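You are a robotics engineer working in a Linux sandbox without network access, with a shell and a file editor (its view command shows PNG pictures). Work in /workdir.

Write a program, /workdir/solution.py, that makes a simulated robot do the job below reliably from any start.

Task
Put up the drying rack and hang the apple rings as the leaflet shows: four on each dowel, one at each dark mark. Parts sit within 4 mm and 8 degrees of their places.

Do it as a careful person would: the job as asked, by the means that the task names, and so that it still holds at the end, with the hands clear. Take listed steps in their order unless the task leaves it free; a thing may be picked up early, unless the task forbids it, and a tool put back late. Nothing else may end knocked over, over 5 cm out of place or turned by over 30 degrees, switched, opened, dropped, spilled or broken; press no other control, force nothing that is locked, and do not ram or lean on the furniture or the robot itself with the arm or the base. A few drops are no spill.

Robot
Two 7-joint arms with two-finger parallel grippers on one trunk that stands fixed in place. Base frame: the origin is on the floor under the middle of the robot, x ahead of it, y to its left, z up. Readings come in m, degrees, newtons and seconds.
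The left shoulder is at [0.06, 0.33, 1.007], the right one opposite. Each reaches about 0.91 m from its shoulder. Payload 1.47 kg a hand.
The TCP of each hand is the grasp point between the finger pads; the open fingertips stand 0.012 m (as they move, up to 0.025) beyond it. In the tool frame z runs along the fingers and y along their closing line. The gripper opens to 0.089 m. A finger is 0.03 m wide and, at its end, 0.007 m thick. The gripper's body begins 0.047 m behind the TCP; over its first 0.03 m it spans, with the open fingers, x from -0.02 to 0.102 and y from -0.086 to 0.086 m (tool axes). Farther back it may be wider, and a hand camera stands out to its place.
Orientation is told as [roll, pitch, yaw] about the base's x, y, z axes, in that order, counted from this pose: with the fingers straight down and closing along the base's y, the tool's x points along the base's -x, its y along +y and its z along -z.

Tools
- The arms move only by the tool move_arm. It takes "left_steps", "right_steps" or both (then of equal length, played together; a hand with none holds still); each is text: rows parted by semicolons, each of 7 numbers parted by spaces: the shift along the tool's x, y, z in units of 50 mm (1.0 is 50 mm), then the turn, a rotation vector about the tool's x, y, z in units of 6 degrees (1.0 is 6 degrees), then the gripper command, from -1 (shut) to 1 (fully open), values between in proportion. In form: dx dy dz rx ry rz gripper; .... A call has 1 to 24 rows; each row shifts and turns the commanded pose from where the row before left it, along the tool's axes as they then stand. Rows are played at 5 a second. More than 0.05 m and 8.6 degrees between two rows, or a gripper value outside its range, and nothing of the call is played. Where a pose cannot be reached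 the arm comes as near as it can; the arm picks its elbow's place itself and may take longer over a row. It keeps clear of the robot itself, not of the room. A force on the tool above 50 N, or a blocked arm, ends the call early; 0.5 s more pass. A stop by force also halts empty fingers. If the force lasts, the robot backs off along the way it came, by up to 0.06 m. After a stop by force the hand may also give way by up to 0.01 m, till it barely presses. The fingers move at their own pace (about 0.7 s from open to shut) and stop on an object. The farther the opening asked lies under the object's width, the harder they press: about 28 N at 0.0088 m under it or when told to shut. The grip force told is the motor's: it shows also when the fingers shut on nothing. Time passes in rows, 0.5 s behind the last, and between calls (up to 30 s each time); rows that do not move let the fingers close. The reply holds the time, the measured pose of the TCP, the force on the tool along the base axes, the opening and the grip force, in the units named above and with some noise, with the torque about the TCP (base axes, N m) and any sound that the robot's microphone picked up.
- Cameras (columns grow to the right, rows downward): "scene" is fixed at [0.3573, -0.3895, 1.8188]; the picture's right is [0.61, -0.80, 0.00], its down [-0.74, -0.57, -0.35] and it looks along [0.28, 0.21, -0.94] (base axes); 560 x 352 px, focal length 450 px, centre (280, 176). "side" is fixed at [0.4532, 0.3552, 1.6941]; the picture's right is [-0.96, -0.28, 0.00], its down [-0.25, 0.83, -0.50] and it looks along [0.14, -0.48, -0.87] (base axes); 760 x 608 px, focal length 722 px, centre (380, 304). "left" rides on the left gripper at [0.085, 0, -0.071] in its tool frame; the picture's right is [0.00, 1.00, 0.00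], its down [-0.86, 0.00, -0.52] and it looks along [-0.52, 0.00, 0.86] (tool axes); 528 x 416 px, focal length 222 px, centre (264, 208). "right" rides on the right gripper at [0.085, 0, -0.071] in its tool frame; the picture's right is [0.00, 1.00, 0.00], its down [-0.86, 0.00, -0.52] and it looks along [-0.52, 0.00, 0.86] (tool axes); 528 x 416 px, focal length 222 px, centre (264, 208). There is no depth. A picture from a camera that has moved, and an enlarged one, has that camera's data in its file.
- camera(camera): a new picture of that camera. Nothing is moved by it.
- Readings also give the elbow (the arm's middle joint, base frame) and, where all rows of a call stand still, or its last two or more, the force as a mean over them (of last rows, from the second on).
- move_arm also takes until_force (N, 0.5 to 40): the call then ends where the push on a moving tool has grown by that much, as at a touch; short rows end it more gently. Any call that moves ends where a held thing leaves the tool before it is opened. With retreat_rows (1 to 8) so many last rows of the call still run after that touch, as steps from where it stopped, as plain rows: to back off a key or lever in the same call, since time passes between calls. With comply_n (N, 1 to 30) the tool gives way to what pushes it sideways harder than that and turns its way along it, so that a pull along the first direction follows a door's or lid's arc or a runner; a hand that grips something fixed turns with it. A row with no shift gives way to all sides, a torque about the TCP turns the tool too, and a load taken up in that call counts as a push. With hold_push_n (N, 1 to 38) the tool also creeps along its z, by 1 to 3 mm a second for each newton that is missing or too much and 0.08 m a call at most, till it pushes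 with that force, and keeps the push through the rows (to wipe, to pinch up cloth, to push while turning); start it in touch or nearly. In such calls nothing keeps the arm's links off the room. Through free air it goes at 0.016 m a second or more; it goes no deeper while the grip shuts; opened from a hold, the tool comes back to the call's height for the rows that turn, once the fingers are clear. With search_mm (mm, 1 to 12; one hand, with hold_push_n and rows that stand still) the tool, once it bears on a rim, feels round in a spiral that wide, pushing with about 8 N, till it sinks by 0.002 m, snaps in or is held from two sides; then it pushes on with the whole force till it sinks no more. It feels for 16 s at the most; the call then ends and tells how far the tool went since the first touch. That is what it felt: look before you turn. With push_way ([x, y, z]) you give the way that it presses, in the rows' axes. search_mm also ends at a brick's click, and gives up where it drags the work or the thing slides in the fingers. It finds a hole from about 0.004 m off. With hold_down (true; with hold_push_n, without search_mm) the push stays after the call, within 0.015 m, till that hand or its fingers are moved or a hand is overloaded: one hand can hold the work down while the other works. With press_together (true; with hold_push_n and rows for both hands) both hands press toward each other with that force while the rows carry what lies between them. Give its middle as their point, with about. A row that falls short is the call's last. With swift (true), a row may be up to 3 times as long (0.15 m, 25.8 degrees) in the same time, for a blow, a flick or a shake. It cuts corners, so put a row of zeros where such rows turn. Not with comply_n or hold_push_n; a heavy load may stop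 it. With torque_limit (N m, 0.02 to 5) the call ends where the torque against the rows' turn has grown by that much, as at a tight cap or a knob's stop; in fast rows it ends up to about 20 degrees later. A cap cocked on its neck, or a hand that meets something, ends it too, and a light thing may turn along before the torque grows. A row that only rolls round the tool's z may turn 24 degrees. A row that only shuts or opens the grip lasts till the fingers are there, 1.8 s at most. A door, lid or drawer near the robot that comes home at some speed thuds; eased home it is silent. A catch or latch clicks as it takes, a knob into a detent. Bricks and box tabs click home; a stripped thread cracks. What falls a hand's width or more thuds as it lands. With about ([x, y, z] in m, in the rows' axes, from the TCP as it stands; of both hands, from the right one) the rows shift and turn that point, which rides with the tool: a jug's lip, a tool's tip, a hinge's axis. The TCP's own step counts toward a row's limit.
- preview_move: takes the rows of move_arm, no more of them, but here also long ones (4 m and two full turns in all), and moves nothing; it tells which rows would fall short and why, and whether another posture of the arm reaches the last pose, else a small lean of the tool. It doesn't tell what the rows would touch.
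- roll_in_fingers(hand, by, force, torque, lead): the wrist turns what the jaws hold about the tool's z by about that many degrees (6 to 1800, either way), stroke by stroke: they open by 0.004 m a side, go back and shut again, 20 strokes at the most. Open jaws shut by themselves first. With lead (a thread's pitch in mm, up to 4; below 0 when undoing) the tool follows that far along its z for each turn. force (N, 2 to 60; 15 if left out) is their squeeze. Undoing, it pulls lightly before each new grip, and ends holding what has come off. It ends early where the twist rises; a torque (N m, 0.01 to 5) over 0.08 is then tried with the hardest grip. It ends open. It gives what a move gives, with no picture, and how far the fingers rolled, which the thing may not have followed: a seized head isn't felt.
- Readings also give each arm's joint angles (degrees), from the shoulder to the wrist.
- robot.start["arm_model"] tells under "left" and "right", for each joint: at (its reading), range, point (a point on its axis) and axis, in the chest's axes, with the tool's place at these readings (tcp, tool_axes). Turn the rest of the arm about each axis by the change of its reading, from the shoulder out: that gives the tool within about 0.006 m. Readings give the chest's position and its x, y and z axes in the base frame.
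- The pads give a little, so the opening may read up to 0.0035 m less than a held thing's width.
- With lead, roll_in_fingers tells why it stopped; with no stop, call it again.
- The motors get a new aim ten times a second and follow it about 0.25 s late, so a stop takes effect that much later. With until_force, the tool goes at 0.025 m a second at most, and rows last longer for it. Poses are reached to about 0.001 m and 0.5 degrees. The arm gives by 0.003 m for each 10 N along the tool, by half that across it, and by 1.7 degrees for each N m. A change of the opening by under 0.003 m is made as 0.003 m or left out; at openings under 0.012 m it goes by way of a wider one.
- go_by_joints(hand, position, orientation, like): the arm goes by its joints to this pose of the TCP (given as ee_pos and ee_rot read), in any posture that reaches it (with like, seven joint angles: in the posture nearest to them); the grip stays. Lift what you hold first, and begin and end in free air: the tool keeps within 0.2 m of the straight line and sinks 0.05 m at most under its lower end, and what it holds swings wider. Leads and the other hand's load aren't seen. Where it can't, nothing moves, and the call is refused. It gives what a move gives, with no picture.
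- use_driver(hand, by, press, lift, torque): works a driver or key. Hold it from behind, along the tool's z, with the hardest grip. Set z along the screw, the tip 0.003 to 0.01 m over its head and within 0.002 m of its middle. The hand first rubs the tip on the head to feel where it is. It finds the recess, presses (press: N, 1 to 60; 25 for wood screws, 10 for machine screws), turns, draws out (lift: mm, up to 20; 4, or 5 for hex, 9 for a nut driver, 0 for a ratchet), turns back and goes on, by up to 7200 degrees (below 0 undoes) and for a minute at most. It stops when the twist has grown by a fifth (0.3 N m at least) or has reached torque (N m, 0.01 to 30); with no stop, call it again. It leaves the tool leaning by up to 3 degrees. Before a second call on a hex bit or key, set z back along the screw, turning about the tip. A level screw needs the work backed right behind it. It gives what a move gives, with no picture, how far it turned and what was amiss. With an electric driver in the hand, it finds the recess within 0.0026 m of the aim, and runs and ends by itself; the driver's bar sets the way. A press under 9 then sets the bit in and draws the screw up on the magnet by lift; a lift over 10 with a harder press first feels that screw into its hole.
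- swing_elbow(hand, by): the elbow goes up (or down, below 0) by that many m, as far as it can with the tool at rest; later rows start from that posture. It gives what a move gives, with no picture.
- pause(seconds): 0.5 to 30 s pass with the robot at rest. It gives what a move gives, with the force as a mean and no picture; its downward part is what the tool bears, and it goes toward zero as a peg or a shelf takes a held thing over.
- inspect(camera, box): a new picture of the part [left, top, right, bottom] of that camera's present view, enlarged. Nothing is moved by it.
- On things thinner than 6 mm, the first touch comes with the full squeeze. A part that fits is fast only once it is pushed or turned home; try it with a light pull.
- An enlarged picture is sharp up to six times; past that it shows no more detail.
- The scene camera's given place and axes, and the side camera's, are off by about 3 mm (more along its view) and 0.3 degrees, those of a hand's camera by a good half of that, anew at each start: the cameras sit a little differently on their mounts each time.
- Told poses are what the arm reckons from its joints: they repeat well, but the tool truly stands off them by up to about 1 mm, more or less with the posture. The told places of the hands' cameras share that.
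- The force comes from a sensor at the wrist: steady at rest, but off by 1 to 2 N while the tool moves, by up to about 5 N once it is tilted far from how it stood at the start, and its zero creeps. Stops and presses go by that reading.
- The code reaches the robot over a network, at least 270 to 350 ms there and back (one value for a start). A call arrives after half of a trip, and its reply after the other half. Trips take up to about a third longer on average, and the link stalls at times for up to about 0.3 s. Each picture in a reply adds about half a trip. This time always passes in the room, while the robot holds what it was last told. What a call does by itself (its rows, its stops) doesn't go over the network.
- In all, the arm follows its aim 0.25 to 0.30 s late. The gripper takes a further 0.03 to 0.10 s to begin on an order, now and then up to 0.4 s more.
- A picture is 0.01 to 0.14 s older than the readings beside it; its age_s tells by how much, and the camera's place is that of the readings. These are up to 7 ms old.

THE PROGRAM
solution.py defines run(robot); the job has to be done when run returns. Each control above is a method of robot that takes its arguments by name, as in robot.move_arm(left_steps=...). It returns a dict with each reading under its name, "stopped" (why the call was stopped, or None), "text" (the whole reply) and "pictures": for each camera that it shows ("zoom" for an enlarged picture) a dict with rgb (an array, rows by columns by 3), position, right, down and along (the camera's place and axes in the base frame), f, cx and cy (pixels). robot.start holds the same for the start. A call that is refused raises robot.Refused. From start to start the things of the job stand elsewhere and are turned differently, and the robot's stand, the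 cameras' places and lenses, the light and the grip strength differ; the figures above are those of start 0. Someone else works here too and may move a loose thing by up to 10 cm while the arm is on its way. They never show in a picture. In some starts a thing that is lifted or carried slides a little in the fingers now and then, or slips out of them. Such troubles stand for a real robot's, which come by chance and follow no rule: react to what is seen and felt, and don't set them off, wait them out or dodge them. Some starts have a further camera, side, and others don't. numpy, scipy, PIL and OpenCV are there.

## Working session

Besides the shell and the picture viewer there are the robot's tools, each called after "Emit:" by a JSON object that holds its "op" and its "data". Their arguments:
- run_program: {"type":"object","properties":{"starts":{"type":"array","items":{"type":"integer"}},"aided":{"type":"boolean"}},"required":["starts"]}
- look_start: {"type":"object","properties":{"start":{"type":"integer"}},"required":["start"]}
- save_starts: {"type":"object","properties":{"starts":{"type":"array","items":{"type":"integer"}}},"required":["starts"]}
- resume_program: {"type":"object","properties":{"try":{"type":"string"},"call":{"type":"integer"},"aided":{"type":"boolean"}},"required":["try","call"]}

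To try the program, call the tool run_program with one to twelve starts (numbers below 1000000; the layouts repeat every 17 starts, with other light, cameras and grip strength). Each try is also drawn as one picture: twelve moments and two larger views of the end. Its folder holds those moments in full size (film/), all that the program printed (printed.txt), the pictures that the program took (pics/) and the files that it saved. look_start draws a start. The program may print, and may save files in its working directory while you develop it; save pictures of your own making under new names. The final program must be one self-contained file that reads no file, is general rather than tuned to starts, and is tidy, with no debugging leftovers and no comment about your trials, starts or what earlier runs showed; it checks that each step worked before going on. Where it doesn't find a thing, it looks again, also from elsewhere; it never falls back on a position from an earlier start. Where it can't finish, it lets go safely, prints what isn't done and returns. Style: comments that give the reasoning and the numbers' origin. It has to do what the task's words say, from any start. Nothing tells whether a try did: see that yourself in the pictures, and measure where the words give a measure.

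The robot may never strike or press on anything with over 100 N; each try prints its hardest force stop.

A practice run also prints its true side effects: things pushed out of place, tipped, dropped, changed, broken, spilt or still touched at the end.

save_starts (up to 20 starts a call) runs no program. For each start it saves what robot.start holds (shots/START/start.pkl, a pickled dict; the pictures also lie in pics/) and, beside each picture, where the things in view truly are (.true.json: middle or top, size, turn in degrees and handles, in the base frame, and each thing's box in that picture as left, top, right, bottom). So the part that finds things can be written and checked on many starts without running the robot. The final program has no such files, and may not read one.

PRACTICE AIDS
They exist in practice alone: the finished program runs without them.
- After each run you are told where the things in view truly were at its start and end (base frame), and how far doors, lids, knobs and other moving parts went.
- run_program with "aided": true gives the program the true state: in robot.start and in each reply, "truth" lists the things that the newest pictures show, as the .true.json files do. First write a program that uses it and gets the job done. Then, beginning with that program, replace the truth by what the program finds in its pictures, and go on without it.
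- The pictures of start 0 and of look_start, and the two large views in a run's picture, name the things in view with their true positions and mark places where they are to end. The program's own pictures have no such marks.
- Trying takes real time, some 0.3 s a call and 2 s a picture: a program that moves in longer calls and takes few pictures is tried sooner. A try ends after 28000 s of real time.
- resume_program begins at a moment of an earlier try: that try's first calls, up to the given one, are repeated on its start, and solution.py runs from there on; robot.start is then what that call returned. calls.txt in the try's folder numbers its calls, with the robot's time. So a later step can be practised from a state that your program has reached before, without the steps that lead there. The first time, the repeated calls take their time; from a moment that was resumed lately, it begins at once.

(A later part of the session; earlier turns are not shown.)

```bash
cd /workdir; cat src/e_world.py
```

```text
# ---------------------------------------------------------------- what is where

class World:
    """The things on the table. How far the job has come is read from where they are."""
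    KINDS = (Base, Post, Dowel, Ring, Mat)          # those that hide others first

    def __init__(self):
        self.things = []
        self.rest = []                              # the block of the dowels' stand, once it is known
        self.middle = np.array([0.7, 0, TABLE])     # of the work: straight ahead until the base is seen
        self.bare = np.zeros(GRID_CELLS, np.uint8)
        self.table = None                           # the cells that belong to the table's top
        self.tall = None                            # each cell's distance to walls, leaflets and the like

    def all(self, kind):
        return [t for t in self.things if type(t) is kind]

    def parts(self):
        return [t for t in self.things if type(t) is not Mat]

    def others(self, part):
        return [p.block() for p in self.parts() if p is not part]

    def forget(self, *parts):
        self.things = [t for t in self.things if t not in parts]

    def missing(self):
        return [kind for kind in self.KINDS if len(self.all(kind)) < kind.count]

    @property
    def base(self):
        return next(iter(self.all(Base)), None)

    # -- the rack

    def post_in(self, row, side):
        seat = self.base.seat(row, side)
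        return next((p for p in self.all(Post) if norm(p.pose.p - seat.p) < SOCKET_DEEP / 2
                     and abs(p.pose.R[:, 1] @ seat.R[:, 1]) > 0.9), None)

    def dowel_in(self, row):
        bed = self.base.bed(row)
        return next((d for d in self.all(Dowel) if abs(d.pose.R[:, 1] @ bed.R[:, 1]) > 0.998
                     and np.all(np.abs(bed.local(d.pose.p)) < [0.006, 0.032, 0.006])), None)

    def rings_on(self, dowel, toward=1):
        """The rings round a dowel, in their order toward a side."""
        rings = [r for r in self.all(Ring) if dowel.block().distance(r.pose.p) < HOLE_R
                 and abs(r.pose.R[:, 2] @ dowel.pose.R[:, 1]) > 0.6]
        return sorted(rings, key=lambda r: toward * r.pose.p @ pointing(dowel.pose.R[:, 1], Y))

    def placed(self):
        rings = [ring for dowel in self.all(Dowel) for ring in self.rings_on(dowel)]
        if not self.base:
            return rings
        return rings + [self.post_in(row, side) for row in ROWS for side in SIDES] + [self.dowel_in(row) for row in ROWS]

    def loose(self, kind):
        placed = self.placed()
        return [p for p in self.all(kind) if not p.carried and p not in placed]

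    # -- measuring

    def in_sight(self, part, pictures):
        return sum(len(p.outline(part, part.pose, self.others(part))[0]) for p in pictures) >= 15

    def measure(self, part, pictures, play, reach=0.004, needed=0.6, starts=()):
        """Refine a part's pose from pictures; False if they do not show it there."""
        pose, support, _ = best_fit(part, pictures, play, reach, self.others(part), [part.pose, *starts])
        if support >= needed:
            part.pose = pose
        return support >= needed

    def seek(self, part, pictures, guesses, play, reach=0.004, needed=0.6):
        """The same for a part that may be at any of some poses."""
        others = self.others(part)
        pose, support, _ = max((fit(type(part)(g), pictures, play, reach, others) for g in guesses), key=lambda f: f[1])
        if support >= needed:
            part.pose = pose
        return support >= needed

    def ground(self, part):
        """A part lies on something, which tells its height better than the pictures do."""
        up = part.pose.R[:, np.abs(part.pose.R[2]).argmax()]
        up = pointing(up, Z)
        if 0 < angle_between(up, Z) < (3 if part.disc else 1):
            part.pose = part.pose.turned(turn(unit(np.cross(up, Z)), angle_between(up, Z)), part.pose.p)
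        points = part.block().skin(0.01)
        gaps = [points[:, 2] - TABLE]
        for floor in self.all(Mat) + self.all(Base):
            local = floor.pose.local(points)
            gaps.append(local[np.all(np.abs(local[:, :2]) < floor.half[:2], 1), 2] - floor.half[2])
        if type(part) is Dowel:
            gaps.append(points[:, 2] - TABLE - REST_SEAT)
        gaps = np.concatenate(gaps)
        if np.any(np.abs(gaps) < 0.004):
            part.pose = part.pose.shifted(-gaps[gaps > -0.004].min() * Z)

    # -- finding

    def distance_to_tall(self, points):
        if self.tall is None:
            return np.ones(len(points))
        cells = np.clip(np.rint((points[:, :2] - GRID_FROM) / CELL).astype(int), 0, GRID_CELLS - 1)
        return self.tall[cells[:, 0], cells[:, 1]]

    def map_table(self, survey):
        """What hides more of the table than the kit can (0.25 m square) counts as tall. A wall
        beside the table is taken to go on toward the robot."""
        self.bare |= survey.bare()
        widths = self.bare.sum(1)
        front = np.argmax(widths > widths.max() / 2)
        self.bare[:front] = 0
        self.table = cv2.morphologyEx(np.pad(self.bare, 125), cv2.MORPH_CLOSE, np.ones((125, 125)))[125:-125, 125:-125]
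        free = self.table.copy()
        free[:front + 10] = self.table[front:front + 20].max(0)
        self.tall = cv2.distanceTransform(free, cv2.DIST_L2, 5) * CELL

    def ways(self, kind):
        """How a part may lie, in groups from the likely to the unlikely."""
        usual, *fallen = kind.ways()
        yield usual
        if kind is Post and self.base:
            yield [Pose(self.base.seat(1, 1).p * Z, self.base.pose.R)]
        if kind is Dowel and self.base:
            yield [Pose(self.base.bed(1).p * Z, self.base.pose.R)]
        if kind is Ring and self.all(Dowel):
            yield [Pose((d.pose.p[2] - HANG) * Z, turn(Z, askew) @ frame(d.pose.R[:, 1], Z))
                   for d in self.all(Dowel) for askew in (0, -15, 15)]
        yield from fallen

    def confirm(self, part, survey):
        return self.seek(part, survey.pictures, part.twins(), part.play, 0.005, needed=0.42)

    def take_stock(self, pictures, kinds=KINDS):
        """Keep what the pictures confirm or do not show, and search them for the rest."""
        survey = Survey(pictures)
        self.map_table(survey)
        for thing in [t for t in self.things if not t.carried and self.in_sight(t, pictures)]:
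            if not self.confirm(thing, survey):
                self.forget(thing)
        for kind in kinds:
            for ways in self.ways(kind):
                for guess in survey.guesses(kind, ways, self.table) if kind in self.missing() else ():
                    thing = kind(guess)
                    if kind in self.missing() and self.is_vacant(thing) and self.confirm(thing, survey) and self.is_vacant(thing):
                        self.things.append(thing)
        for part in self.loose(Post) + self.loose(Dowel) + self.loose(Ring):
            self.ground(part)
        self.place_rest()
        if self.base:
            self.middle = self.base.pose.p

    def is_vacant(self, thing):
        """Whether nothing known is where a thing would be; a dowel may pass through a ring."""
        points = Block(thing.pose, thing.half / 2).skin(0.01)
        return not any(np.mean(t.block().distance(points) < 0) > 0.3 for t in self.things
                       if {type(t), type(thing)} != {Ring, Dowel} and (type(t) is Mat) == (type(thing) is Mat))

    def place_rest(self):
        """The stand lies midway under its two dowels, 44 mm apart; under one, on either side."""
        on_it = [d.pose for d in self.loose(Dowel) if abs(d.pose.p[2] - DOWEL_R - TABLE - REST_SEAT) < 0.001]
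        if on_it and not all(self.rest and self.rest[0].distance(p.p) < 0 for p in on_it):
            middle = np.mean([p.p for p in on_it], 0) * [1, 1, 0] + (TABLE + REST_HALF[2]) * Z
            self.rest = [Block(Pose(middle, on_it[0].R), REST_HALF + 0.022 * X * (len(on_it) == 1))]
```

```bash
cd /workdir; cat src/f_hand.py
```

```text
# ---------------------------------------------------------------- arms and hands

class Arm:
    """The kinematics of one arm. The controller takes the least joint motion that follows the
    tool, and so does `solve`, so a move can be tried out here before it is made."""
    ELBOW_UP = np.array([[0, 10, 0, 120, 0, bend, 0.0] for bend in (25, -35)])     # wrist bent either way
    THICK = 0.085                   # the links are up to 75 mm thick from their axes

    def __init__(self, start, name):
        model = start['arm_model'][name]
        chest = Pose(start['chest position'], np.array(start['chest axes']).T)
        self.at = np.array(model['at'])
        self.axes = unit(np.array(model['axis']) @ chest.R.T)
        self.points = chest.at(model['point'])
        x, _, z = np.array(model['tool_axes'])
        self.tool = chest * Pose(model['tcp'], frame(z, x))
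        self.low, self.high = np.array(model['range']).T + [[8], [-8]]
        self.low[3] = 27            # the elbow is stretched at 23

    def forward(self, q):
        """The tool's pose, and each joint's place and axis."""
        link, points, axes = Pose(np.zeros(3)), [], []
        for axis, point, angle in zip(self.axes, self.points, q - self.at):
            points.append(link.at(point))
            axes.append(link.R @ axis)
            R = turn(axis, angle)
            link = link * Pose(point - R @ point, R)
        return link * self.tool, np.array(points), np.array(axes)

    def strain(self, q):
        """How far each joint is into the margin at its ends."""
        return np.maximum(0, np.maximum(self.low - q, q - self.high))

    @staticmethod
    def twist(q):
        """How far the rolling joints are turned (they end at 175); a nearly stretched elbow counts alike."""
        return max(np.abs(q[::2]).max(), 200 - 1.5 * q[3])

    def solve(self, pose, q, upright=0):
        """Joints near q for a pose, or None; the first `upright` steps also turn the elbow up."""
        low, high = np.minimum(self.low, q - 0.5), np.maximum(self.high, q + 0.5)     # it may start in the margin
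        for i in range(40):
            tool, points, axes = self.forward(q)
            # 0.3 m weighs turns against shifts.
            miss = np.r_[pose.p - tool.p, 0.3 * np.radians(turn_of(pose.R @ tool.R.T))]
            settling = i < upright
            if norm(miss) < 3e-4 and not settling:
                return q
            J = np.vstack([np.cross(axes, tool.p - points).T, 0.3 * axes.T])
            inverse = J.T @ np.linalg.inv(J @ J.T + (1e-5 + 0.1 * miss @ miss) * np.eye(6))
            step = np.degrees(inverse @ miss)
            if settling:
                wish = -q * [0, 0, 0.5, 0, 0.1, 0, 0]
                step += wish - inverse @ J @ wish
            q = np.clip(q + step * min(1, 20 / np.abs(step).max()), low, high)
        return None

    def upright_postures(self, pose):
        """The elbow-up postures for a pose: the wrist can be bent either way."""
        first = next((q for q in (self.solve(pose, seed, 25) for seed in self.ELBOW_UP) if q is not None), None)
        if first is None:
            return []
        flipped = first * [1, 1, 1, 1, 1, -1, 1]
        flipped[[4, 6]] -= 180 * np.sign(flipped[[4, 6]])
        second = self.solve(pose, np.clip(flipped, self.low, self.high), 25)
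        return [first] if second is None or np.abs(second - first).max() < 15 else [first, second]


# One way to do a thing: the hand passes through the stops. `onward()` gives the poses that it must
# be able to reach afterwards, or None if there are none that would do.
Option = collections.namedtuple('Option', 'cost stops part onward', defaults=(None, tuple))


def path_through(stops, length, angle):
    """Poses along the straight lines from stop to stop (the first left out), at most so far apart."""
    poses = []
    for a, b in zip(stops, stops[1:]):
        distance, turned = a.gap_to(b)
        count = int(max(1, np.ceil(distance / length), np.ceil(turned / angle)))
        poses += [a.toward(b, (i + 1) / count) for i in range(count)]
    return poses


class Hand:
    WIDEST = 0.0888
    CRUISE = 0.875                              # the hung rings reach up to 0.858
    DOWNWARD = 31                               # the tool's tilt at which the camera looks straight down

    def __init__(self, robot, world, name, readings):
        self.robot, self.world, self.name, self.readings = robot, world, name, readings
        self.side = 1 if name == 'left' else -1
        self.arm = Arm(robot.start, name)
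        self.other = None
        self.asked = self.WIDEST
        self.load = {}                          # part -> its pose in tool axes; the gripped one first
        self.mount = self.pose.inverse() * told_camera(robot.start['pictures'][name])
        self.skins = {}
        self.failed = []                        # poses at which something went wrong

    # -- readings

    def read(self, key):
        return self.readings[f'{self.name}_{key}']

    @property
    def pose(self):
        told = Rotation.from_euler('xyz', self.read('ee_rot'), degrees=True).as_matrix()
        return Pose(self.read('ee_pos'), told @ np.diag([-1.0, 1.0, -1.0]))

    @property
    def joints(self):
        return np.array(self.read('joint angles'))

    @property
    def gap(self):
        return self.read('finger_gap')

    @property
    def held(self):
        return next(iter(self.load), None)

    def note(self, reply):
        self.readings.update(reply)
        for hand in (self, self.other):
            for part, grip in hand.load.items():
                part.pose = hand.pose * grip
        return reply

    def carry(self, part):
        """From now on the part rides with the tool, as it lies at present."""
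        self.load[part], part.carried = self.pose.inverse() * part.pose, True

    def unload(self, *parts):
        for part in parts or list(self.load):
            self.load.pop(part, None)
            part.carried = False

    def holds_something(self):
        """Fingers that stopped short of what was asked, and press, have something between them."""
        return self.gap > self.asked + (0.004 if self.asked == 0 else 0.0003) and self.read('grasp_force') > 0.5

    def blocks(self):
        return [b.moved(self.pose) for b in hand_blocks(self.gap)]

    # -- pictures

    def picture(self, raw, reply):
        self.note(reply)
        joints = self.other.arm.forward(self.other.joints)[1]
        links = [Block(Pose((a + b) / 2, frame(b - a, X + 0.01)), [0.06, 0.06, norm(b - a) / 2 + 0.04])
                 for a, b in ((joints[3], joints[4]), (joints[4], joints[6]))]
        return Picture(raw, self.pose * self.mount, self.blocks() + self.other.blocks() + links)

    def look(self, points=None):
        """A picture; with points, one enlarged as far as it still shows them all."""
        if points is None:
            reply = self.robot.camera(camera=self.name)
            return self.picture(reply['pictures'][self.name], reply)
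        lens = self.robot.start['pictures'][self.name]
        size = np.array(lens['rgb'].shape[1::-1])
        seen = (self.pose * self.mount).local(points)
        uv = np.clip([lens['cx'], lens['cy']] + lens['f'] * seen[:, :2] / np.maximum(seen[:, 2:], 0.01), 0, size)
        half = size * np.clip(((np.ptp(uv, axis=0) + 30) / size).max(), 0.2, 1) / 2
        middle = np.clip((uv.min(0) + uv.max(0)) / 2, half, size - half)
        reply = self.robot.inspect(camera=self.name, box=[int(round(v)) for v in (*(middle - half), *(middle + half))])
        return self.picture(reply['pictures']['zoom'], reply)

    def look_at(self, *parts):
        return self.look(np.vstack([p.block().skin(0.05) for p in parts]))

    def measure_grip(self, pictures, play, reach=0.004, starts=()):
        """See how the held part sits. Between the pads it can only slide, and swing about the closing line."""
        world, part, tool = self.world, self.held, self.pose
        riders = {p: part.pose.inverse() * p.pose for p in self.load}
        if not world.measure(part, pictures, play, reach, starts=starts):
            pads, slides = tool.at(fingertip(self.gap) * Z), (0, -0.004, 0.004, -0.008, 0.008)
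            slid = [part.pose.turned(turn(tool.R[:, 1], a), pads).shifted(tool.R @ [x, 0, z])
                    for a, x, z in itertools.product(range(-15, 16, 3), slides, slides)]
            if not world.seek(part, pictures, slid, play, reach, needed=0.7):
                return False
        for rider, place in riders.items():
            rider.pose = part.pose * place
            self.carry(rider)
        return True

    def calibrate(self):
        """Find how the camera really sits on its mount, from where it sees the fingertips."""
        self.open(0.058)
        picture = self.look(self.pose.at([[0.015, s * 0.036, 0.02] for s in (-1, 1)]))
        tips = Fingertips(self.pose, self.gap)
        picture.hands = []
        starts = [tips.pose.shifted(np.array([a, 0, b]) @ picture.axes)
                  for a in (-0.003, -0.0015, 0, 0.0015, 0.003) for b in (-0.003, 0, 0.003)]
        pose, support, _ = best_fit(tips, [picture], [0.003, 0.003, 0.003, 0, 0, 0], 0.003, (), starts)
        if support > 0.8:
            self.mount = self.mount.shifted(-tips.pose.local(pose.p))
        return support > 0.8

    # -- planning

    def skin(self, gap, load):
        key = round(gap, 3)
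        if key not in self.skins:
            self.skins[key] = np.vstack([b.skin(0.005 if b.pose.p[2] > -0.03 else 0.012) for b in hand_blocks(key)])
        return np.vstack([self.skins[key], *(Block(grip, p.half, p.disc).skin(0.008) for p, grip in load.items())])

    def room(self, poses, gap=None, ignore=(), load=None):
        """For each pose, how far hand and load stay from things (30 mm at most), and above table and mats."""
        load = self.load if load is None else load
        skin = self.skin(self.gap if gap is None else gap, load)
        world = self.world
        things = [p.block() for p in world.parts() if p not in load and p not in ignore]
        things += world.rest + self.other.blocks()
        mats = [m.block() for m in world.all(Mat)]
        rooms, heights = [], []
        for pose in poses:
            points = pose.at(skin)
            low, high = points.min(0) - 0.03, points.max(0) + 0.03

            def nearest(blocks):
                for block in blocks:
                    size = np.abs(block.pose.R) @ block.half
                    if np.all(block.pose.p + size > low) and np.all(block.pose.p - size < high):
                        yield block.distance(points).min()
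            rooms.append(min([0.03, world.distance_to_tall(points).min(), *nearest(things)]))
            heights.append(min([points[:, 2].min() - TABLE, *nearest(mats)]))
        return np.array(rooms), np.array(heights)

    def arm_room(self, q):
        """How far the axes of elbow, forearm and wrist stay from walls, table and high parts. A part
        only ever meets the wrist's housing, which is 25 mm thinner than the links."""
        joints = self.arm.forward(q)[1]
        points = np.array([joints[3], (joints[3] + joints[4]) / 2, joints[4], joints[6]])
        high = [p for p in self.world.parts() if p.pose.p[2] > TABLE + 0.03 and p not in self.load]
        near = [p.block().distance(joints[4]) + 0.025 for p in high if norm(p.pose.p - joints[4]) < 0.2]
        return min([self.world.distance_to_tall(points).min(), points[:, 2].min() - TABLE, *near])

    def follow(self, stops, q, steered=True):
        """Poses and joints along straight moves from stop to stop, or None if the arm cannot make
        them: either steered with the elbow up, or as the controller would by itself."""
        needed, allowed = min(Arm.THICK, self.arm_room(q) - 0.002), self.arm.strain(q) + 1
        track = [(stops[0], q)]
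        for pose in path_through(stops, 0.04, 6):
            q = self.arm.solve(pose, q, 2 if steered else 0)
            if q is None or self.arm_room(q) < needed or np.any(self.arm.strain(q) > allowed):
                return None
            track.append((pose, q))
        return track

    def postures(self, *stops):
        """Elbow-up joints for the first pose from which the arm can go on through the others,
        each with the worst twist on the way; the least twisted first."""
        tracks = [self.follow(stops, q) for q in self.arm.upright_postures(stops[0]) if self.arm_room(q) > Arm.THICK]
        return sorted(((max(self.arm.twist(q) for _, q in t), t[0][1]) for t in tracks if t), key=lambda found: found[0])

    def is_free(self, poses, needed):
        for start in range(3):      # every third pose first, so that a blocked way is soon dropped
            rooms, heights = self.room(poses[start::3])
            if np.any(rooms < needed) or np.any(heights < 0.003):
                return False
        return True

    def way_up(self, pose, more):
        """Stops from a pose to where hand and load pass over the finished rack, and that much more.
        Where the arm is stretched, the way leans toward its shoulder."""
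        lowest = pose.at(self.skin(self.gap, self.load))[:, 2].min()
        rise = max(0, self.CRUISE - lowest) + more
        outward = (pose.p - self.arm.points[1]) * [1, 1, 0]
        lean = np.clip(norm(outward) - 0.74, 0, 0.06 + more)
        top = pose.shifted(rise * Z - lean * unit(outward))
        return [pose, pose.shifted(min(rise, 0.02) * Z), top] if lean else [pose, top]

    def low_ways(self, goal):
        """Stops of free ways to the goal on straight lines: direct, else level and round what
        stands between, else as little higher as need be. They never bend toward the table's edge."""
        here = self.pose
        needed = min(0.008, self.room([here, goal])[0].min() - 0.001)
        aside = unit(np.cross(Z, goal.p - here.p + 1e-6 * X))
        ways = [[here, goal]]
        for height in max(here.p[2], goal.p[2]) + np.array([0, 0.015, 0.04, 0.07, 0.1, 0.15]):
            up, over = (p.shifted((height - p.p[2]) * Z) for p in (here, goal))
            bends = [up.toward(over, share).shifted(sign * by * aside)
                     for by, sign, share in itertools.product((0.025, 0.05, 0.09), (1, -1), (0.5, 0.15, 0.85))]
            ways.append([here, up, over, goal])
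            ways += [[here, up, bend, over, goal] for bend in bends if bend.p[0] >= min(here.p[0], goal.p[0])]
        return (way for way in ways if self.is_free(path_through(way, 0.012, 5), needed))

    def swing_is_free(self, start, end):
        """Whether the arm can go by its joints, which all turn evenly, from one posture to another."""
        joints = np.linspace(start, end, 3 + int(np.abs(end - start).max() / 3))
        rooms, heights = self.room([self.arm.forward(q)[0] for q in joints])
        return (rooms.min() >= min(0.018, rooms[0] - 0.002, rooms[-1] - 0.002)
                and heights.min() > max(0.008, min(heights[0], heights[-1], self.CRUISE - TABLE) - 0.012)
                and min(self.arm_room(q) for q in joints) > min(Arm.THICK, self.arm_room(start) - 0.002))

    def hops(self, track):
        """The few places on a track between which the arm can go by its joints."""
        while len(track) > 1:
            start = track[0][1]
            far = next((i for i in range(len(track) - 1, 1, -1)
                        if np.abs(track[i][1] - start).max() < 50 and self.swing_is_free(start, track[i][1])), 1)
            track = track[far:]
            yield track[0]

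    def high_way(self, goal, then):
        """A free way up, across by the joints and down: the stops up, the joints, the stops down."""
        here = self.pose
        needed = min(0.012, self.room([here, goal])[0].min() - 0.001)
        for more in (0, 0.03, 0.06, 0.1, 0.15):
            up, down = self.way_up(here, more), self.way_up(goal, more)[::-1]
            track = self.follow(up, self.joints, steered=False)
            if track and self.is_free(path_through(up, 0.015, 5) + path_through(down, 0.015, 5), needed):
                for _, end in self.postures(*down, *then):
                    if self.swing_is_free(track[-1][1], end):
                        return up, end, down
        return None

    def choose(self, options, gap, ignore=(), load=None):
        """The best of some options, or None. Each millimetre of room up to 12 makes up for a cost
        of 1, a posture near the arm's limits adds up to 5, and so does each like try that failed."""
        best, least = None, np.inf
        for option in sorted(options, key=lambda o: o.cost):
            if option.cost - 12 >= least:
                break
            stops = option.stops
            rooms, heights = self.room([stops[0], *path_through(stops, 0.02, 10)], gap, [option.part, *ignore], load)
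            alike = sum(np.all(np.less(stops[-1].gap_to(pose), (0.03, 7))) for pose in self.failed)
            cost = option.cost - 1000 * min(rooms.min(), 0.012) + 5 * alike
            if cost < least and rooms.min() > 0.0015 and heights.min() > 0.0004 and self.postures(*stops):
                onward = option.onward()
                for twist, _ in self.postures(*stops, *onward)[:1] if onward is not None else ():
                    if cost + max(0, twist - 130) / 8 < least:
                        best, least = option, cost + max(0, twist - 130) / 8
        return best

    # -- moving

    @property
    def home(self):
        return self.viewpoint(-0.17, 0.32)

    def viewpoint(self, ahead, aside, height=0.28):
        """A pose for looking down on the table, from the middle of the work; the elbow keeps off a wall."""
        x, y, _ = self.world.middle + [ahead, self.side * aside, 0]
        return Pose([x, np.clip(y, -0.42, 0.42), TABLE + height], leaning(0, 35))

    def play(self, rows, **options):
        grip = 2 * self.asked / self.WIDEST - 1
        text = '; '.join(' '.join(f'{v:.5f}' for v in (*row, grip)) for row in rows)
        return self.note(self.robot.move_arm(**{f'{self.name}_steps': text}, **options))

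    def open(self, gap):
        """Set the opening, and wait for the fingers (0.7 s for the whole way, 5 rows a second)."""
        rows = 2 + int(abs(self.gap - gap) / 0.02)
        self.asked = gap
        return self.play([np.zeros(6)] * rows)

    def move(self, *stops, pace=0.04, guard=None):
        """Go straight from stop to stop, `pace` per row at most, starting and ending each gently.
        With a guard (N), returns False where the tool met that force on the way."""
        rows, last = [], self.pose
        for start, stop in zip((last, *stops), stops):
            distance, turned = start.gap_to(stop)
            if stop is not stops[-1] and distance < 0.001 and turned < 0.5:
                continue
            count = int(np.ceil(max(distance / pace, turned / min(8, 250 * pace), 0.1) * (1 if guard else np.pi / 2)))
            for i in range(1, count + 1):
                pose = start.toward(stop, i / count if guard else (1 - np.cos(np.pi * i / count)) / 2)
                rows.append((np.r_[last.local(pose.p) / 0.05, turn_of(last.R.T @ pose.R) / 6], stop))
                last = pose
        for i in range(0, len(rows), 24):
            reply = self.play([r[0] for r in rows[i:i + 24]], **({'until_force': guard} if guard else {}))
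            if guard and 'as much as was asked' in (reply['stopped'] or ''):
                return False
            self.check(reply)
        if self.pose.gap_to(stops[-1])[0] > 0.006:
            raise Trouble(f'the {self.name} arm fell short')
        return True

    def check(self, reply):
        if self.load and ('left the tool' in (reply['stopped'] or '') or self.gap < 0.004):
            raise Trouble(f'the {self.name} hand lost what it held')
        if reply['stopped']:
            raise Trouble(f'the {self.name} arm was stopped: {reply["stopped"]}')

    def settle(self, goal, within=0.0005):
        """Joint friction leaves the tool up to 2 mm off; nudge it until the readings agree."""
        for _ in range(4):
            distance, turned = self.pose.gap_to(goal)
            if distance < within and turned < 600 * within:
                return
            self.move(goal, pace=0.01)

    def feel_down(self):
        """Let the arm feel round in a spiral for the hole under what it holds."""
        self.check(self.play([np.zeros(6)] * 2, hold_push_n=10, search_mm=4, push_way=(-Z @ self.pose.R).tolist()))

    def travel(self, goal, then=(), pace=0.04):
        if not self.go(goal, then, pace):
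            raise Trouble(f'the {self.name} hand has no free way')

    def go(self, goal, then=(), pace=0.04):
        """Go to a pose through free air, in a posture from which the poses `then` can be reached;
        False if there is no such way.

        A load is carried low, so that it would not fall far. The empty hand makes long ways over
        the top and by the joints, which puts the elbow up again: on straight lines the posture
        creeps toward the joints' ends.
        """
        distance, turned = self.pose.gap_to(goal)
        direct = self.load or (distance < 0.13 and turned < 25)
        return ((direct and self.go_low(goal, then, pace)) or self.go_high(goal, then)
                or (not direct and self.go_low(goal, then, pace))
                or (not self.load and bool(self.postures(goal, *then)) and self.go_high(self.home, ())
                    and (self.go_high(goal, then) or self.go_low(goal, then, pace))))

    def go_low(self, goal, then, pace):
        for way in itertools.islice(self.low_ways(goal), 4):
            track = self.follow(way, self.joints, steered=False)
            if track and abs(track[-1][1][2]) < max(40, abs(self.joints[2]) + 5) and self.follow([goal, *then], track[-1][1]):
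                self.move(*way[1:], pace=pace)
                return True
            # Left to itself the controller would throw the elbow out: set the posture on the way.
            track = self.follow(way, self.joints)
            if track and self.follow([goal, *then], track[-1][1]):
                return all(self.swing(*hop) for hop in self.hops(track))
        return False

    def go_high(self, goal, then):
        way = self.high_way(goal, then) if len(self.load) < 2 else None        # hung rings must stay level
        if not way:
            return False
        up, joints, (over, *down) = way
        if self.pose.gap_to(up[-1])[0] > 0.003:
            self.move(*up[1:], pace=0.03)
        if not self.swing(over, joints):
            return False
        if over.gap_to(goal)[0] > 0.001:
            self.move(*down, pace=0.03)
        return True

    def swing(self, pose, joints, splits=2):
        told = Rotation.from_matrix(pose.R @ np.diag([-1.0, 1.0, -1.0])).as_euler('xyz', degrees=True)
        try:
            reply = self.robot.go_by_joints(hand=self.name, position=pose.p.tolist(), orientation=told.tolist(),
                                            like=joints.tolist())
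        except self.robot.Refused:
            # A long swing that is refused may be granted in halves.
            half = (self.joints + joints) / 2
            return splits > 0 and self.swing(self.arm.forward(half)[0], half, splits - 1) and self.swing(pose, joints, splits - 1)
        self.check(self.note(reply))
        return True

    def raise_elbow(self):
        """From a low posture the elbow would swing out sideways, where a wall may be."""
        if abs(self.read('elbow')[1]) > 0.43:
            self.note(self.robot.swing_elbow(hand=self.name, by=0.2))

    def make_way(self):
        """Leave the middle of the table to the other hand."""
        if not self.load and (self.side * (self.pose.p - self.world.middle)[1] < 0.2 or self.pose.p[2] < 0.97):
            self.travel(self.home)

    def back_off(self):
        """Leave wherever the empty hand is by the clearest way: up, back along the fingers, or between."""
        here = self.pose
        ways = [here.shifted(0.05 * unit(a * Z - b * here.R[:, 2])) for a, b in ((1, 0), (1, 1), (0, 1))]
        way = max(ways, key=lambda w: np.minimum(self.room(path_through([here, w], 0.005, 5))[0], 0.005).sum())
        self.move(way, pace=0.01, guard=6)

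    def grasp(self, part, width=None):
        """Close on a part; False if the fingers did not stop at its width."""
        width = width or part.width
        asked = width - RING_GIVE if type(part) is Ring else 0
        for _ in range(3):
            if not self.open(asked)['stopped']:
                break
            self.open(width + 0.006)            # a touch that flickered has halted the fingers
        if not self.holds_something():
            self.play([np.zeros(6)] * 2)        # the gripper is at times 0.4 s late
        if self.holds_something() and width - 0.004 < self.gap < width + 0.002:
            self.carry(part)
            return True
        return False

    def still_holds(self):
        """Close again, since a stop halts the fingers, and feel whether the load is between them."""
        gap = self.gap
        self.open(self.asked)
        return self.holds_something() and self.gap > gap - 0.003

    def release(self, gap):
        self.unload()
        self.open(gap)
        if self.gap < gap - 0.003:
            self.play([np.zeros(6)] * 3)
```

```bash
cd /workdir; sed -n 1,340p src/g_job.py
```

```text
# ---------------------------------------------------------------- the job

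def up_and_near(along, roll):
    """The direction square to a level axis, rolled from straight up toward the robot."""
    near = unit(np.cross(along, Z))
    near *= -np.sign(near[0])
    return np.cos(np.radians(roll)) * unit(Z - along * along[2]) + np.sin(np.radians(roll)) * near


def from_above(grip):
    return [grip.shifted(0.06 * Z), grip]


class Job:
    GRIP_DEEP = 0.028               # length of dowel between the pads while it is threaded
    GRIP_SHORT = 0.0115             # ... and when centred: it stands 14 mm out of the post
    LEAN, ROLL = 20, 70             # of the hand that holds a dowel, see end_grip
    RAISED = SLOT_DEEP - DOWEL_R + RING_R + 0.004       # above its bed, a ring passes the post by 4 mm
    # Places to look from (ahead, aside, height), round by round as long as something is missing.
    VIEWPOINTS = (((-0.06, 0.22, 0.28), (-0.19, 0.06, 0.28), (-0.22, 0.32, 0.28)),
                  ((-0.04, 0.36, 0.24), (-0.06, 0.08, 0.24), (-0.24, 0.16, 0.22)),
                  ((-0.14, 0.38, 0.2), (-0.14, 0.2, 0.2), (-0.12, -0.08, 0.3)))

    def __init__(self, robot):
        self.robot, self.world = robot, World()
        readings = dict(robot.start)
        self.left, self.right = self.hands = [Hand(robot, self.world, n, readings) for n in ('left', 'right')]
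        self.left.other, self.right.other = self.right, self.left
        self.trued = set()          # the rows that have been set right
        self.faults = None          # what the last look at the whole rack found
        self.setbacks = 0           # troubles since a step last worked

    def hand_on(self, side):
        return self.left if side > 0 else self.right

    def do(self):
        action = self.look_around
        for _ in range(80):         # the job has 20 steps
            try:
                action()
                if action == self.step:
                    self.setbacks = 0
                action = self.step
            except (Trouble, self.robot.Refused) as trouble:
                print(trouble)
                self.setbacks += 1
                action = self.recover if self.world.table is not None else self.look_around
            if self.faults == [] or self.setbacks > 6:
                break
        self.finish()

    def step(self):
        """Do the next thing in the leaflet's order."""
        world = self.world
        if not world.base:
            raise Trouble('the base is not to be seen')
        for side, row in itertools.product(SIDES, ROWS):
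            if not world.post_in(row, side):
                return self.set_post(row, side)
        for row in ROWS:
            if row not in self.trued:
                return self.work_on_row(row, self.hand_on(-row))
        self.look_over_rack()

    def work_on_row(self, row, holder):
        world, threader = self.world, holder.other
        dowel = holder.held or world.dowel_in(row)
        rings = world.rings_on(dowel, threader.side) if dowel else []
        wanted = len(rings) < len(MARKS) and (threader.load or world.loose(Ring))
        if not holder.load:
            if not dowel:
                return self.take_dowel(holder, row)
            return self.lift_dowel(holder, row) if wanted else self.true_row(holder, row)
        for ring, mark in zip(rings, MARKS):
            place = self.hanging(dowel, threader.side * mark)
            if norm(ring.pose.p - place.p) > 0.008 and not threader.load:       # it slipped on the way in
                self.move_hung_ring(threader, dowel, ring, place.p)
                return self.look_at_hung_ring(threader, row, ring)
        if not wanted:
            return self.lay(holder, row)
        if threader.load or self.take_ring(threader, row, MARKS[len(rings)]):
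            self.thread(threader, row, MARKS[len(rings)])

    # -- looking round, and starting afresh after a trouble

    def look_around(self):
        for hand in self.hands:
            hand.raise_elbow()
        for hand in self.hands:
            for aside in (0.3, 0.25, 0.35):
                hand.travel(hand.viewpoint(-0.1, aside))
                if hand.calibrate():
                    break
        pictures = [hand.look() for hand in self.hands]
        self.world.take_stock(pictures, [Base])
        self.survey(pictures)

    def survey(self, pictures):
        """Let the free hands look over the table until everything is accounted for."""
        for viewpoints in self.VIEWPOINTS:
            for hand in (h for h in self.hands if not h.load):
                hand.other.make_way()
                for viewpoint in viewpoints:
                    if hand.go(hand.viewpoint(*viewpoint)):
                        pictures.append(hand.look())
            self.world.take_stock(pictures)
            if not set(self.world.missing()) - {Mat}:
                break

    def recover(self):
        """Find out what the hands really hold and where everything is now."""
        world = self.world
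        self.faults = None
        for hand in sorted(self.hands, key=lambda h: type(h.held) is Dowel):
            part = hand.held
            if type(part) is not Dowel:
                hand.failed.append(hand.pose)
            if part and not hand.still_holds():
                lost = list(hand.load)
                hand.release(part.opening)
                hand.back_off()
                world.forget(*lost)
            elif part and part in world.placed():
                hand.release(hand.gap + 0.012)
                hand.back_off()
            elif not part and hand.pose.p[2] < Hand.CRUISE + 0.03:
                hand.open(min(max(hand.gap + 0.01, hand.asked), Hand.WIDEST))
                hand.back_off()
        self.survey([hand.look() for hand in self.hands])
        for hand in self.hands:
            if type(hand.held) is Dowel:
                for ring in world.rings_on(hand.held):
                    hand.carry(ring)
            elif hand.held and self.setbacks in (2, 4):     # this grip leads nowhere
                self.set_down(hand)
        self.trued &= {row for row in ROWS if world.base and world.dowel_in(row)
                       and len(world.rings_on(world.dowel_in(row))) == len(MARKS)}

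    def finish(self):
        """Put down what is still held, take the hands away and tell what is not done."""
        for hand in sorted(self.hands, key=lambda h: type(h.held) is Dowel):
            try:
                if type(hand.held) is Dowel:
                    self.lay(hand, -hand.side)
                elif hand.held:
                    self.set_down(hand)
            except (Trouble, self.robot.Refused):
                hand.move(hand.pose.shifted(-0.12 * Z), guard=3) if hand.load else None
                hand.release(Hand.WIDEST / 2 + hand.gap / 2)
                hand.back_off()
            hand.go(hand.home)
        if self.faults != []:
            print('not done:', '; '.join(self.faults or self.missing_in_rack() or ['the rack is not checked']))

    def missing_in_rack(self):
        world, names = self.world, {1: 'far', -1: 'near'}
        if not world.base:
            return ['the base was not found']
        found = [f'a {names[row]} post is missing' for row in ROWS for side in SIDES if not world.post_in(row, side)]
        for row in ROWS:
            dowel = world.dowel_in(row)
            if not dowel or len(world.rings_on(dowel)) < len(MARKS):
                found.append(f'the {names[row]} dowel ' + ('lacks rings' if dowel else 'is not in its forks'))
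        return found

    def find_base_again(self, pictures):
        world = self.world
        if world.in_sight(world.base, pictures) and not world.measure(world.base, pictures, [0.003, 0.003, 0.0005, 0, 0, 1]):
            raise Trouble('the base is not where it was')

    # -- taking and putting down

    def pick(self, hand, parts, grips):
        """Take one of some parts of a kind by the best of its `grips(part)`; False if none will do."""
        hand.other.make_way()
        choice = parts and hand.choose([o for part in parts for o in grips(part)], parts[0].opening)
        if not choice:
            return False
        part = choice.part
        hand.open(part.opening)
        hand.travel(choice.stops[0], then=[*choice.stops[1:], *choice.onward()])
        self.look_closely(hand, part)
        # That choice was made from afar. Make it anew, keeping the hand's turn if that can be.
        choice = hand.choose([o._replace(cost=o.cost + hand.pose.gap_to(o.stops[0])[1]) for o in grips(part)], part.opening)
        if not choice:
            return self.pick(hand, [p for p in parts if p is not part], grips)
        above, grip = choice.stops
        if hand.pose.gap_to(above)[1] > 8:
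            hand.travel(above, then=[grip, *choice.onward()])
        hand.move(grip.shifted(0.022 * Z))
        hand.settle(grip.shifted(0.022 * Z), 0.001)
        if not hand.move(grip, guard=3.5) and hand.pose.gap_to(grip)[0] > 0.003:
            raise Trouble('the hand met something on its way down')
        if type(part) is not Ring:
            hand.settle(grip, 0.0008)
        # The pads draw the part to their middle, and square a post.
        lying = hand.pose.inverse() * part.pose
        if type(part) is Post:
            lying.R = frame(lying.R[:, 2] * [1, 0, 1], np.cross(lying.R[:, 2], Y) * np.sign(np.cross(lying.R[:, 2], Y) @ lying.R[:, 0])
                            if abs(lying.R[1, 1]) > 0.7 else Y * np.sign(lying.R[1, 0]))
        if type(part) is not Dowel:
            part.pose = hand.pose * Pose(lying.p * [1, 0, 1], lying.R)
        riders = self.world.rings_on(part) if type(part) is Dowel else []
        if not hand.grasp(part):
            raise Trouble('the fingers missed')
        for ring in riders:
            hand.carry(ring)
        hand.move(hand.pose.shifted({Post: 0.012, Ring: 0.02, Dowel: 0.025}[type(part)] * Z), pace=0.01)
        return True

    def look_closely(self, hand, part):
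        """Measure a loose part from just above. One picture tells its height poorly, so it is set on the ground."""
        world, pictures = self.world, [hand.look_at(part)]
        play = np.array(part.play) * 0.7
        level = part.pose.R[2] ** 2
        for height in (0.001, 0.0003):
            play[:3] = np.minimum(play[:3], height * level + 0.004 * (1 - level))
            if type(part) is Dowel:
                play[3:] = 0, 0, 1
            if not world.seek(part, pictures, part.twins(), play):
                world.forget(part)
                raise Trouble('a part is not where it was')
            world.ground(part)

    def fetch(self, hand, kind, grips):
        """Take a part that lies awkwardly by any grip, and put it down properly for a hand."""
        for taker in (hand, hand.other):
            if not taker.load and self.pick(taker, self.world.loose(kind), grips):
                return self.set_down(taker, hand.side)
        raise Trouble(f'no {kind.__name__.lower()} can be taken')

    def set_down(self, hand, side=None):
        """Stand a post up, or lay a ring flat, on a clear and even spot beside the rack."""
        world, part = self.world, hand.held
        hand.measure_grip([hand.look_at(part)], [0.001, 0.001, 0.001, 2, 2, 2])
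        held = hand.load[part]
        up = held.R[:, 2] if type(part) is Post else pointing(held.R[:, 2], -Z)

        def options():
            for x, y in itertools.product(np.arange(-0.16, 0.05, 0.025), np.arange(0.18, 0.35, 0.025)):
                spot = (world.middle + [x, (side or hand.side) * y, 0]) * [1, 1, 0] + (TABLE + 0.003) * Z
                on_mat = min([1, *(np.abs(m.pose.local(spot)[:2]).max() - MAT_HALF[0] for m in world.all(Mat))])
                clear = min([0.06, *(b.distance(spot) - part.half[0] for b in world.others(part) + world.rest)])
                if abs(on_mat) > part.half[0] + 0.006 and clear > 0.015:
                    for heading in range(-180, 180, 30):
                        R = turn(Z, heading) @ frame(up, Z + 0.3 * X).T
                        tool = placing(held.p, R, spot + (part.half[2] + 2 * MAT_HALF[2] * (on_mat < 0)) * Z)
                        if type(part) is Ring or abs((R @ held.R)[1, 1]) > 0.8:        # the slot as in the rack
                            yield Option(abs(heading) / 30 - 200 * clear + 20 * norm(tool.p - hand.pose.p),
                                         [tool.shifted(0.025 * Z), tool])
        choice = hand.choose(options(), part.opening)
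        if not choice:
            raise Trouble('there is no room to put a part down')
        above, tool = choice.stops
        hand.travel(above, then=[tool], pace=0.02)
        hand.move(tool.shifted(-0.006 * Z), pace=0.003, guard=2.5)
        hand.release(part.opening)
        world.ground(part)
        hand.back_off()

    # -- posts

    def seated_tool(self, grip, seat):
        """The tool's pose when the post that it holds so is in its seat, with the hand on the near side."""
        tools = [seat * Pose(np.zeros(3), turn(Z, a)) * grip.inverse() for a in (0, 180)]
        return max(tools, key=lambda tool: tool.R[:, 2] @ seat.R[:, 0])

    def set_post(self, row, side):
        world, hand = self.world, self.hand_on(side)
        seat = world.base.seat(row, side)

        def grips(post):
            """Pads on the two slotted faces, 13 mm under the top; tilted, the arm reaches the far sockets."""
            heading = heading_of(pointing(post.pose.R[:, 0], X))
            aside = side * world.base.pose.local(post.pose.p)[1]
            for tilt in (35, 42, 28, 21, 50) if post.upright else ():
                grip = placing([-0.003, 0, 0.012], leaning(heading, tilt), post.pose.at((POST_HALF[2] - 0.013) * Z))
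                tool = self.seated_tool(grip.inverse() * post.pose, seat)
                for twist, _ in hand.postures(*from_above(grip), tool.shifted(0.03 * Z), tool)[:1]:
                    # The inner post first: it would stand in the way of the outer one.
                    cost = abs(tilt - 35) / 5 + max(0, twist - 70) / 10 + 100 * (aside < 0) + 50 * abs(aside)
                    yield Option(cost, from_above(grip), post, lambda tool=tool: [tool.shifted(0.03 * Z), tool])

        def any_grips(post):
            """Also for a fallen one: 25 mm under its top, the pads' corner 7 mm past its axis."""
            for roll, tilt in itertools.product((0, 90, 180, 270), (55, -55, 70, -70, 40)):
                R = post.pose.R @ leaning(roll, tilt)
                across = post.pose.R @ turn(Z, roll) @ X * np.sign(tilt)
                grip = placing([0.015 * np.sign(R[:, 0] @ across), 0, fingertip(post.width)], R,
                               post.pose.at((POST_HALF[2] - 0.03) * Z) + 0.007 * across)
                if R[2, 2] < -0.5:
                    yield Option(abs(tilt - 55) / 30 + 20 * post.upright + 50 * norm(post.pose.p - seat.p), from_above(grip), post)
        if hand.other.load:
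            self.set_down(hand.other)
        elif hand.load or self.pick(hand, [p for p in world.loose(Post) if self.is_for(p, side)], grips):
            self.insert(hand, row, side)
        else:
            self.fetch(hand, Post, any_grips)

    def is_for(self, part, side):
        return side * (part.pose.p - self.world.middle)[1] > -0.3

    def insert(self, hand, row, side):
        world, post = self.world, hand.held

        def tool(height):
            return self.seated_tool(hand.load[post], world.base.seat(row, side)).shifted(height * Z)
        hand.travel(tool(SOCKET_DEEP + 0.012), then=[tool(0)], pace=0.02)
        for attempt in range(3):
            if not hand.measure_grip([hand.look_at(post)], [0.002, 0.0003, 0.001, 0.2, 2, 0.2]):
                raise Trouble('the post sits badly in the fingers')
            self.find_base_again([hand.look(world.base.seat(row, side).at([[0.05, -0.06, -0.03], [-0.09, 0.06, -0.03]]))])
            hand.move(tool(SOCKET_DEEP + 0.005), pace=0.01)
            hand.settle(tool(SOCKET_DEEP + 0.005))
            hand.move(tool(-0.006), pace=0.003, guard=5)
            if attempt and not world.post_in(row, side):
                hand.feel_down()
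            if world.post_in(row, side):
                break
            hand.move(tool(SOCKET_DEEP + 0.012), pace=0.01)
        else:
            raise Trouble('the post does not go in')
        hand.release(post.opening)
        post.pose = world.base.seat(row, side)
        hand.move(hand.pose.shifted(0.06 * Z), pace=0.02)
        if not world.measure(post, [hand.look_at(post)], [0.001, 0.001, 0.001, 1, 1, 2]):
            world.forget(post)
            raise Trouble('the post is not in its socket')

    # -- dowels

    def end_grip(self, dowel_pose, side, deep, roll, sunk=0.002):
        """The tool's pose with the last `deep` of the dowel's end on that side between the pads.

        The hand leans away from the rings, to leave room for the other one and for the posts.
        Rolled toward the robot, its pads lie above and below the dowel: they then bear the rings'
        lever by pressure, while friction alone lets the dowel sag at about 0.07 N m (four rings).
        """
        inward = pointing(dowel_pose.R[:, 1], -side * Y)
        out = up_and_near(inward, roll)
```

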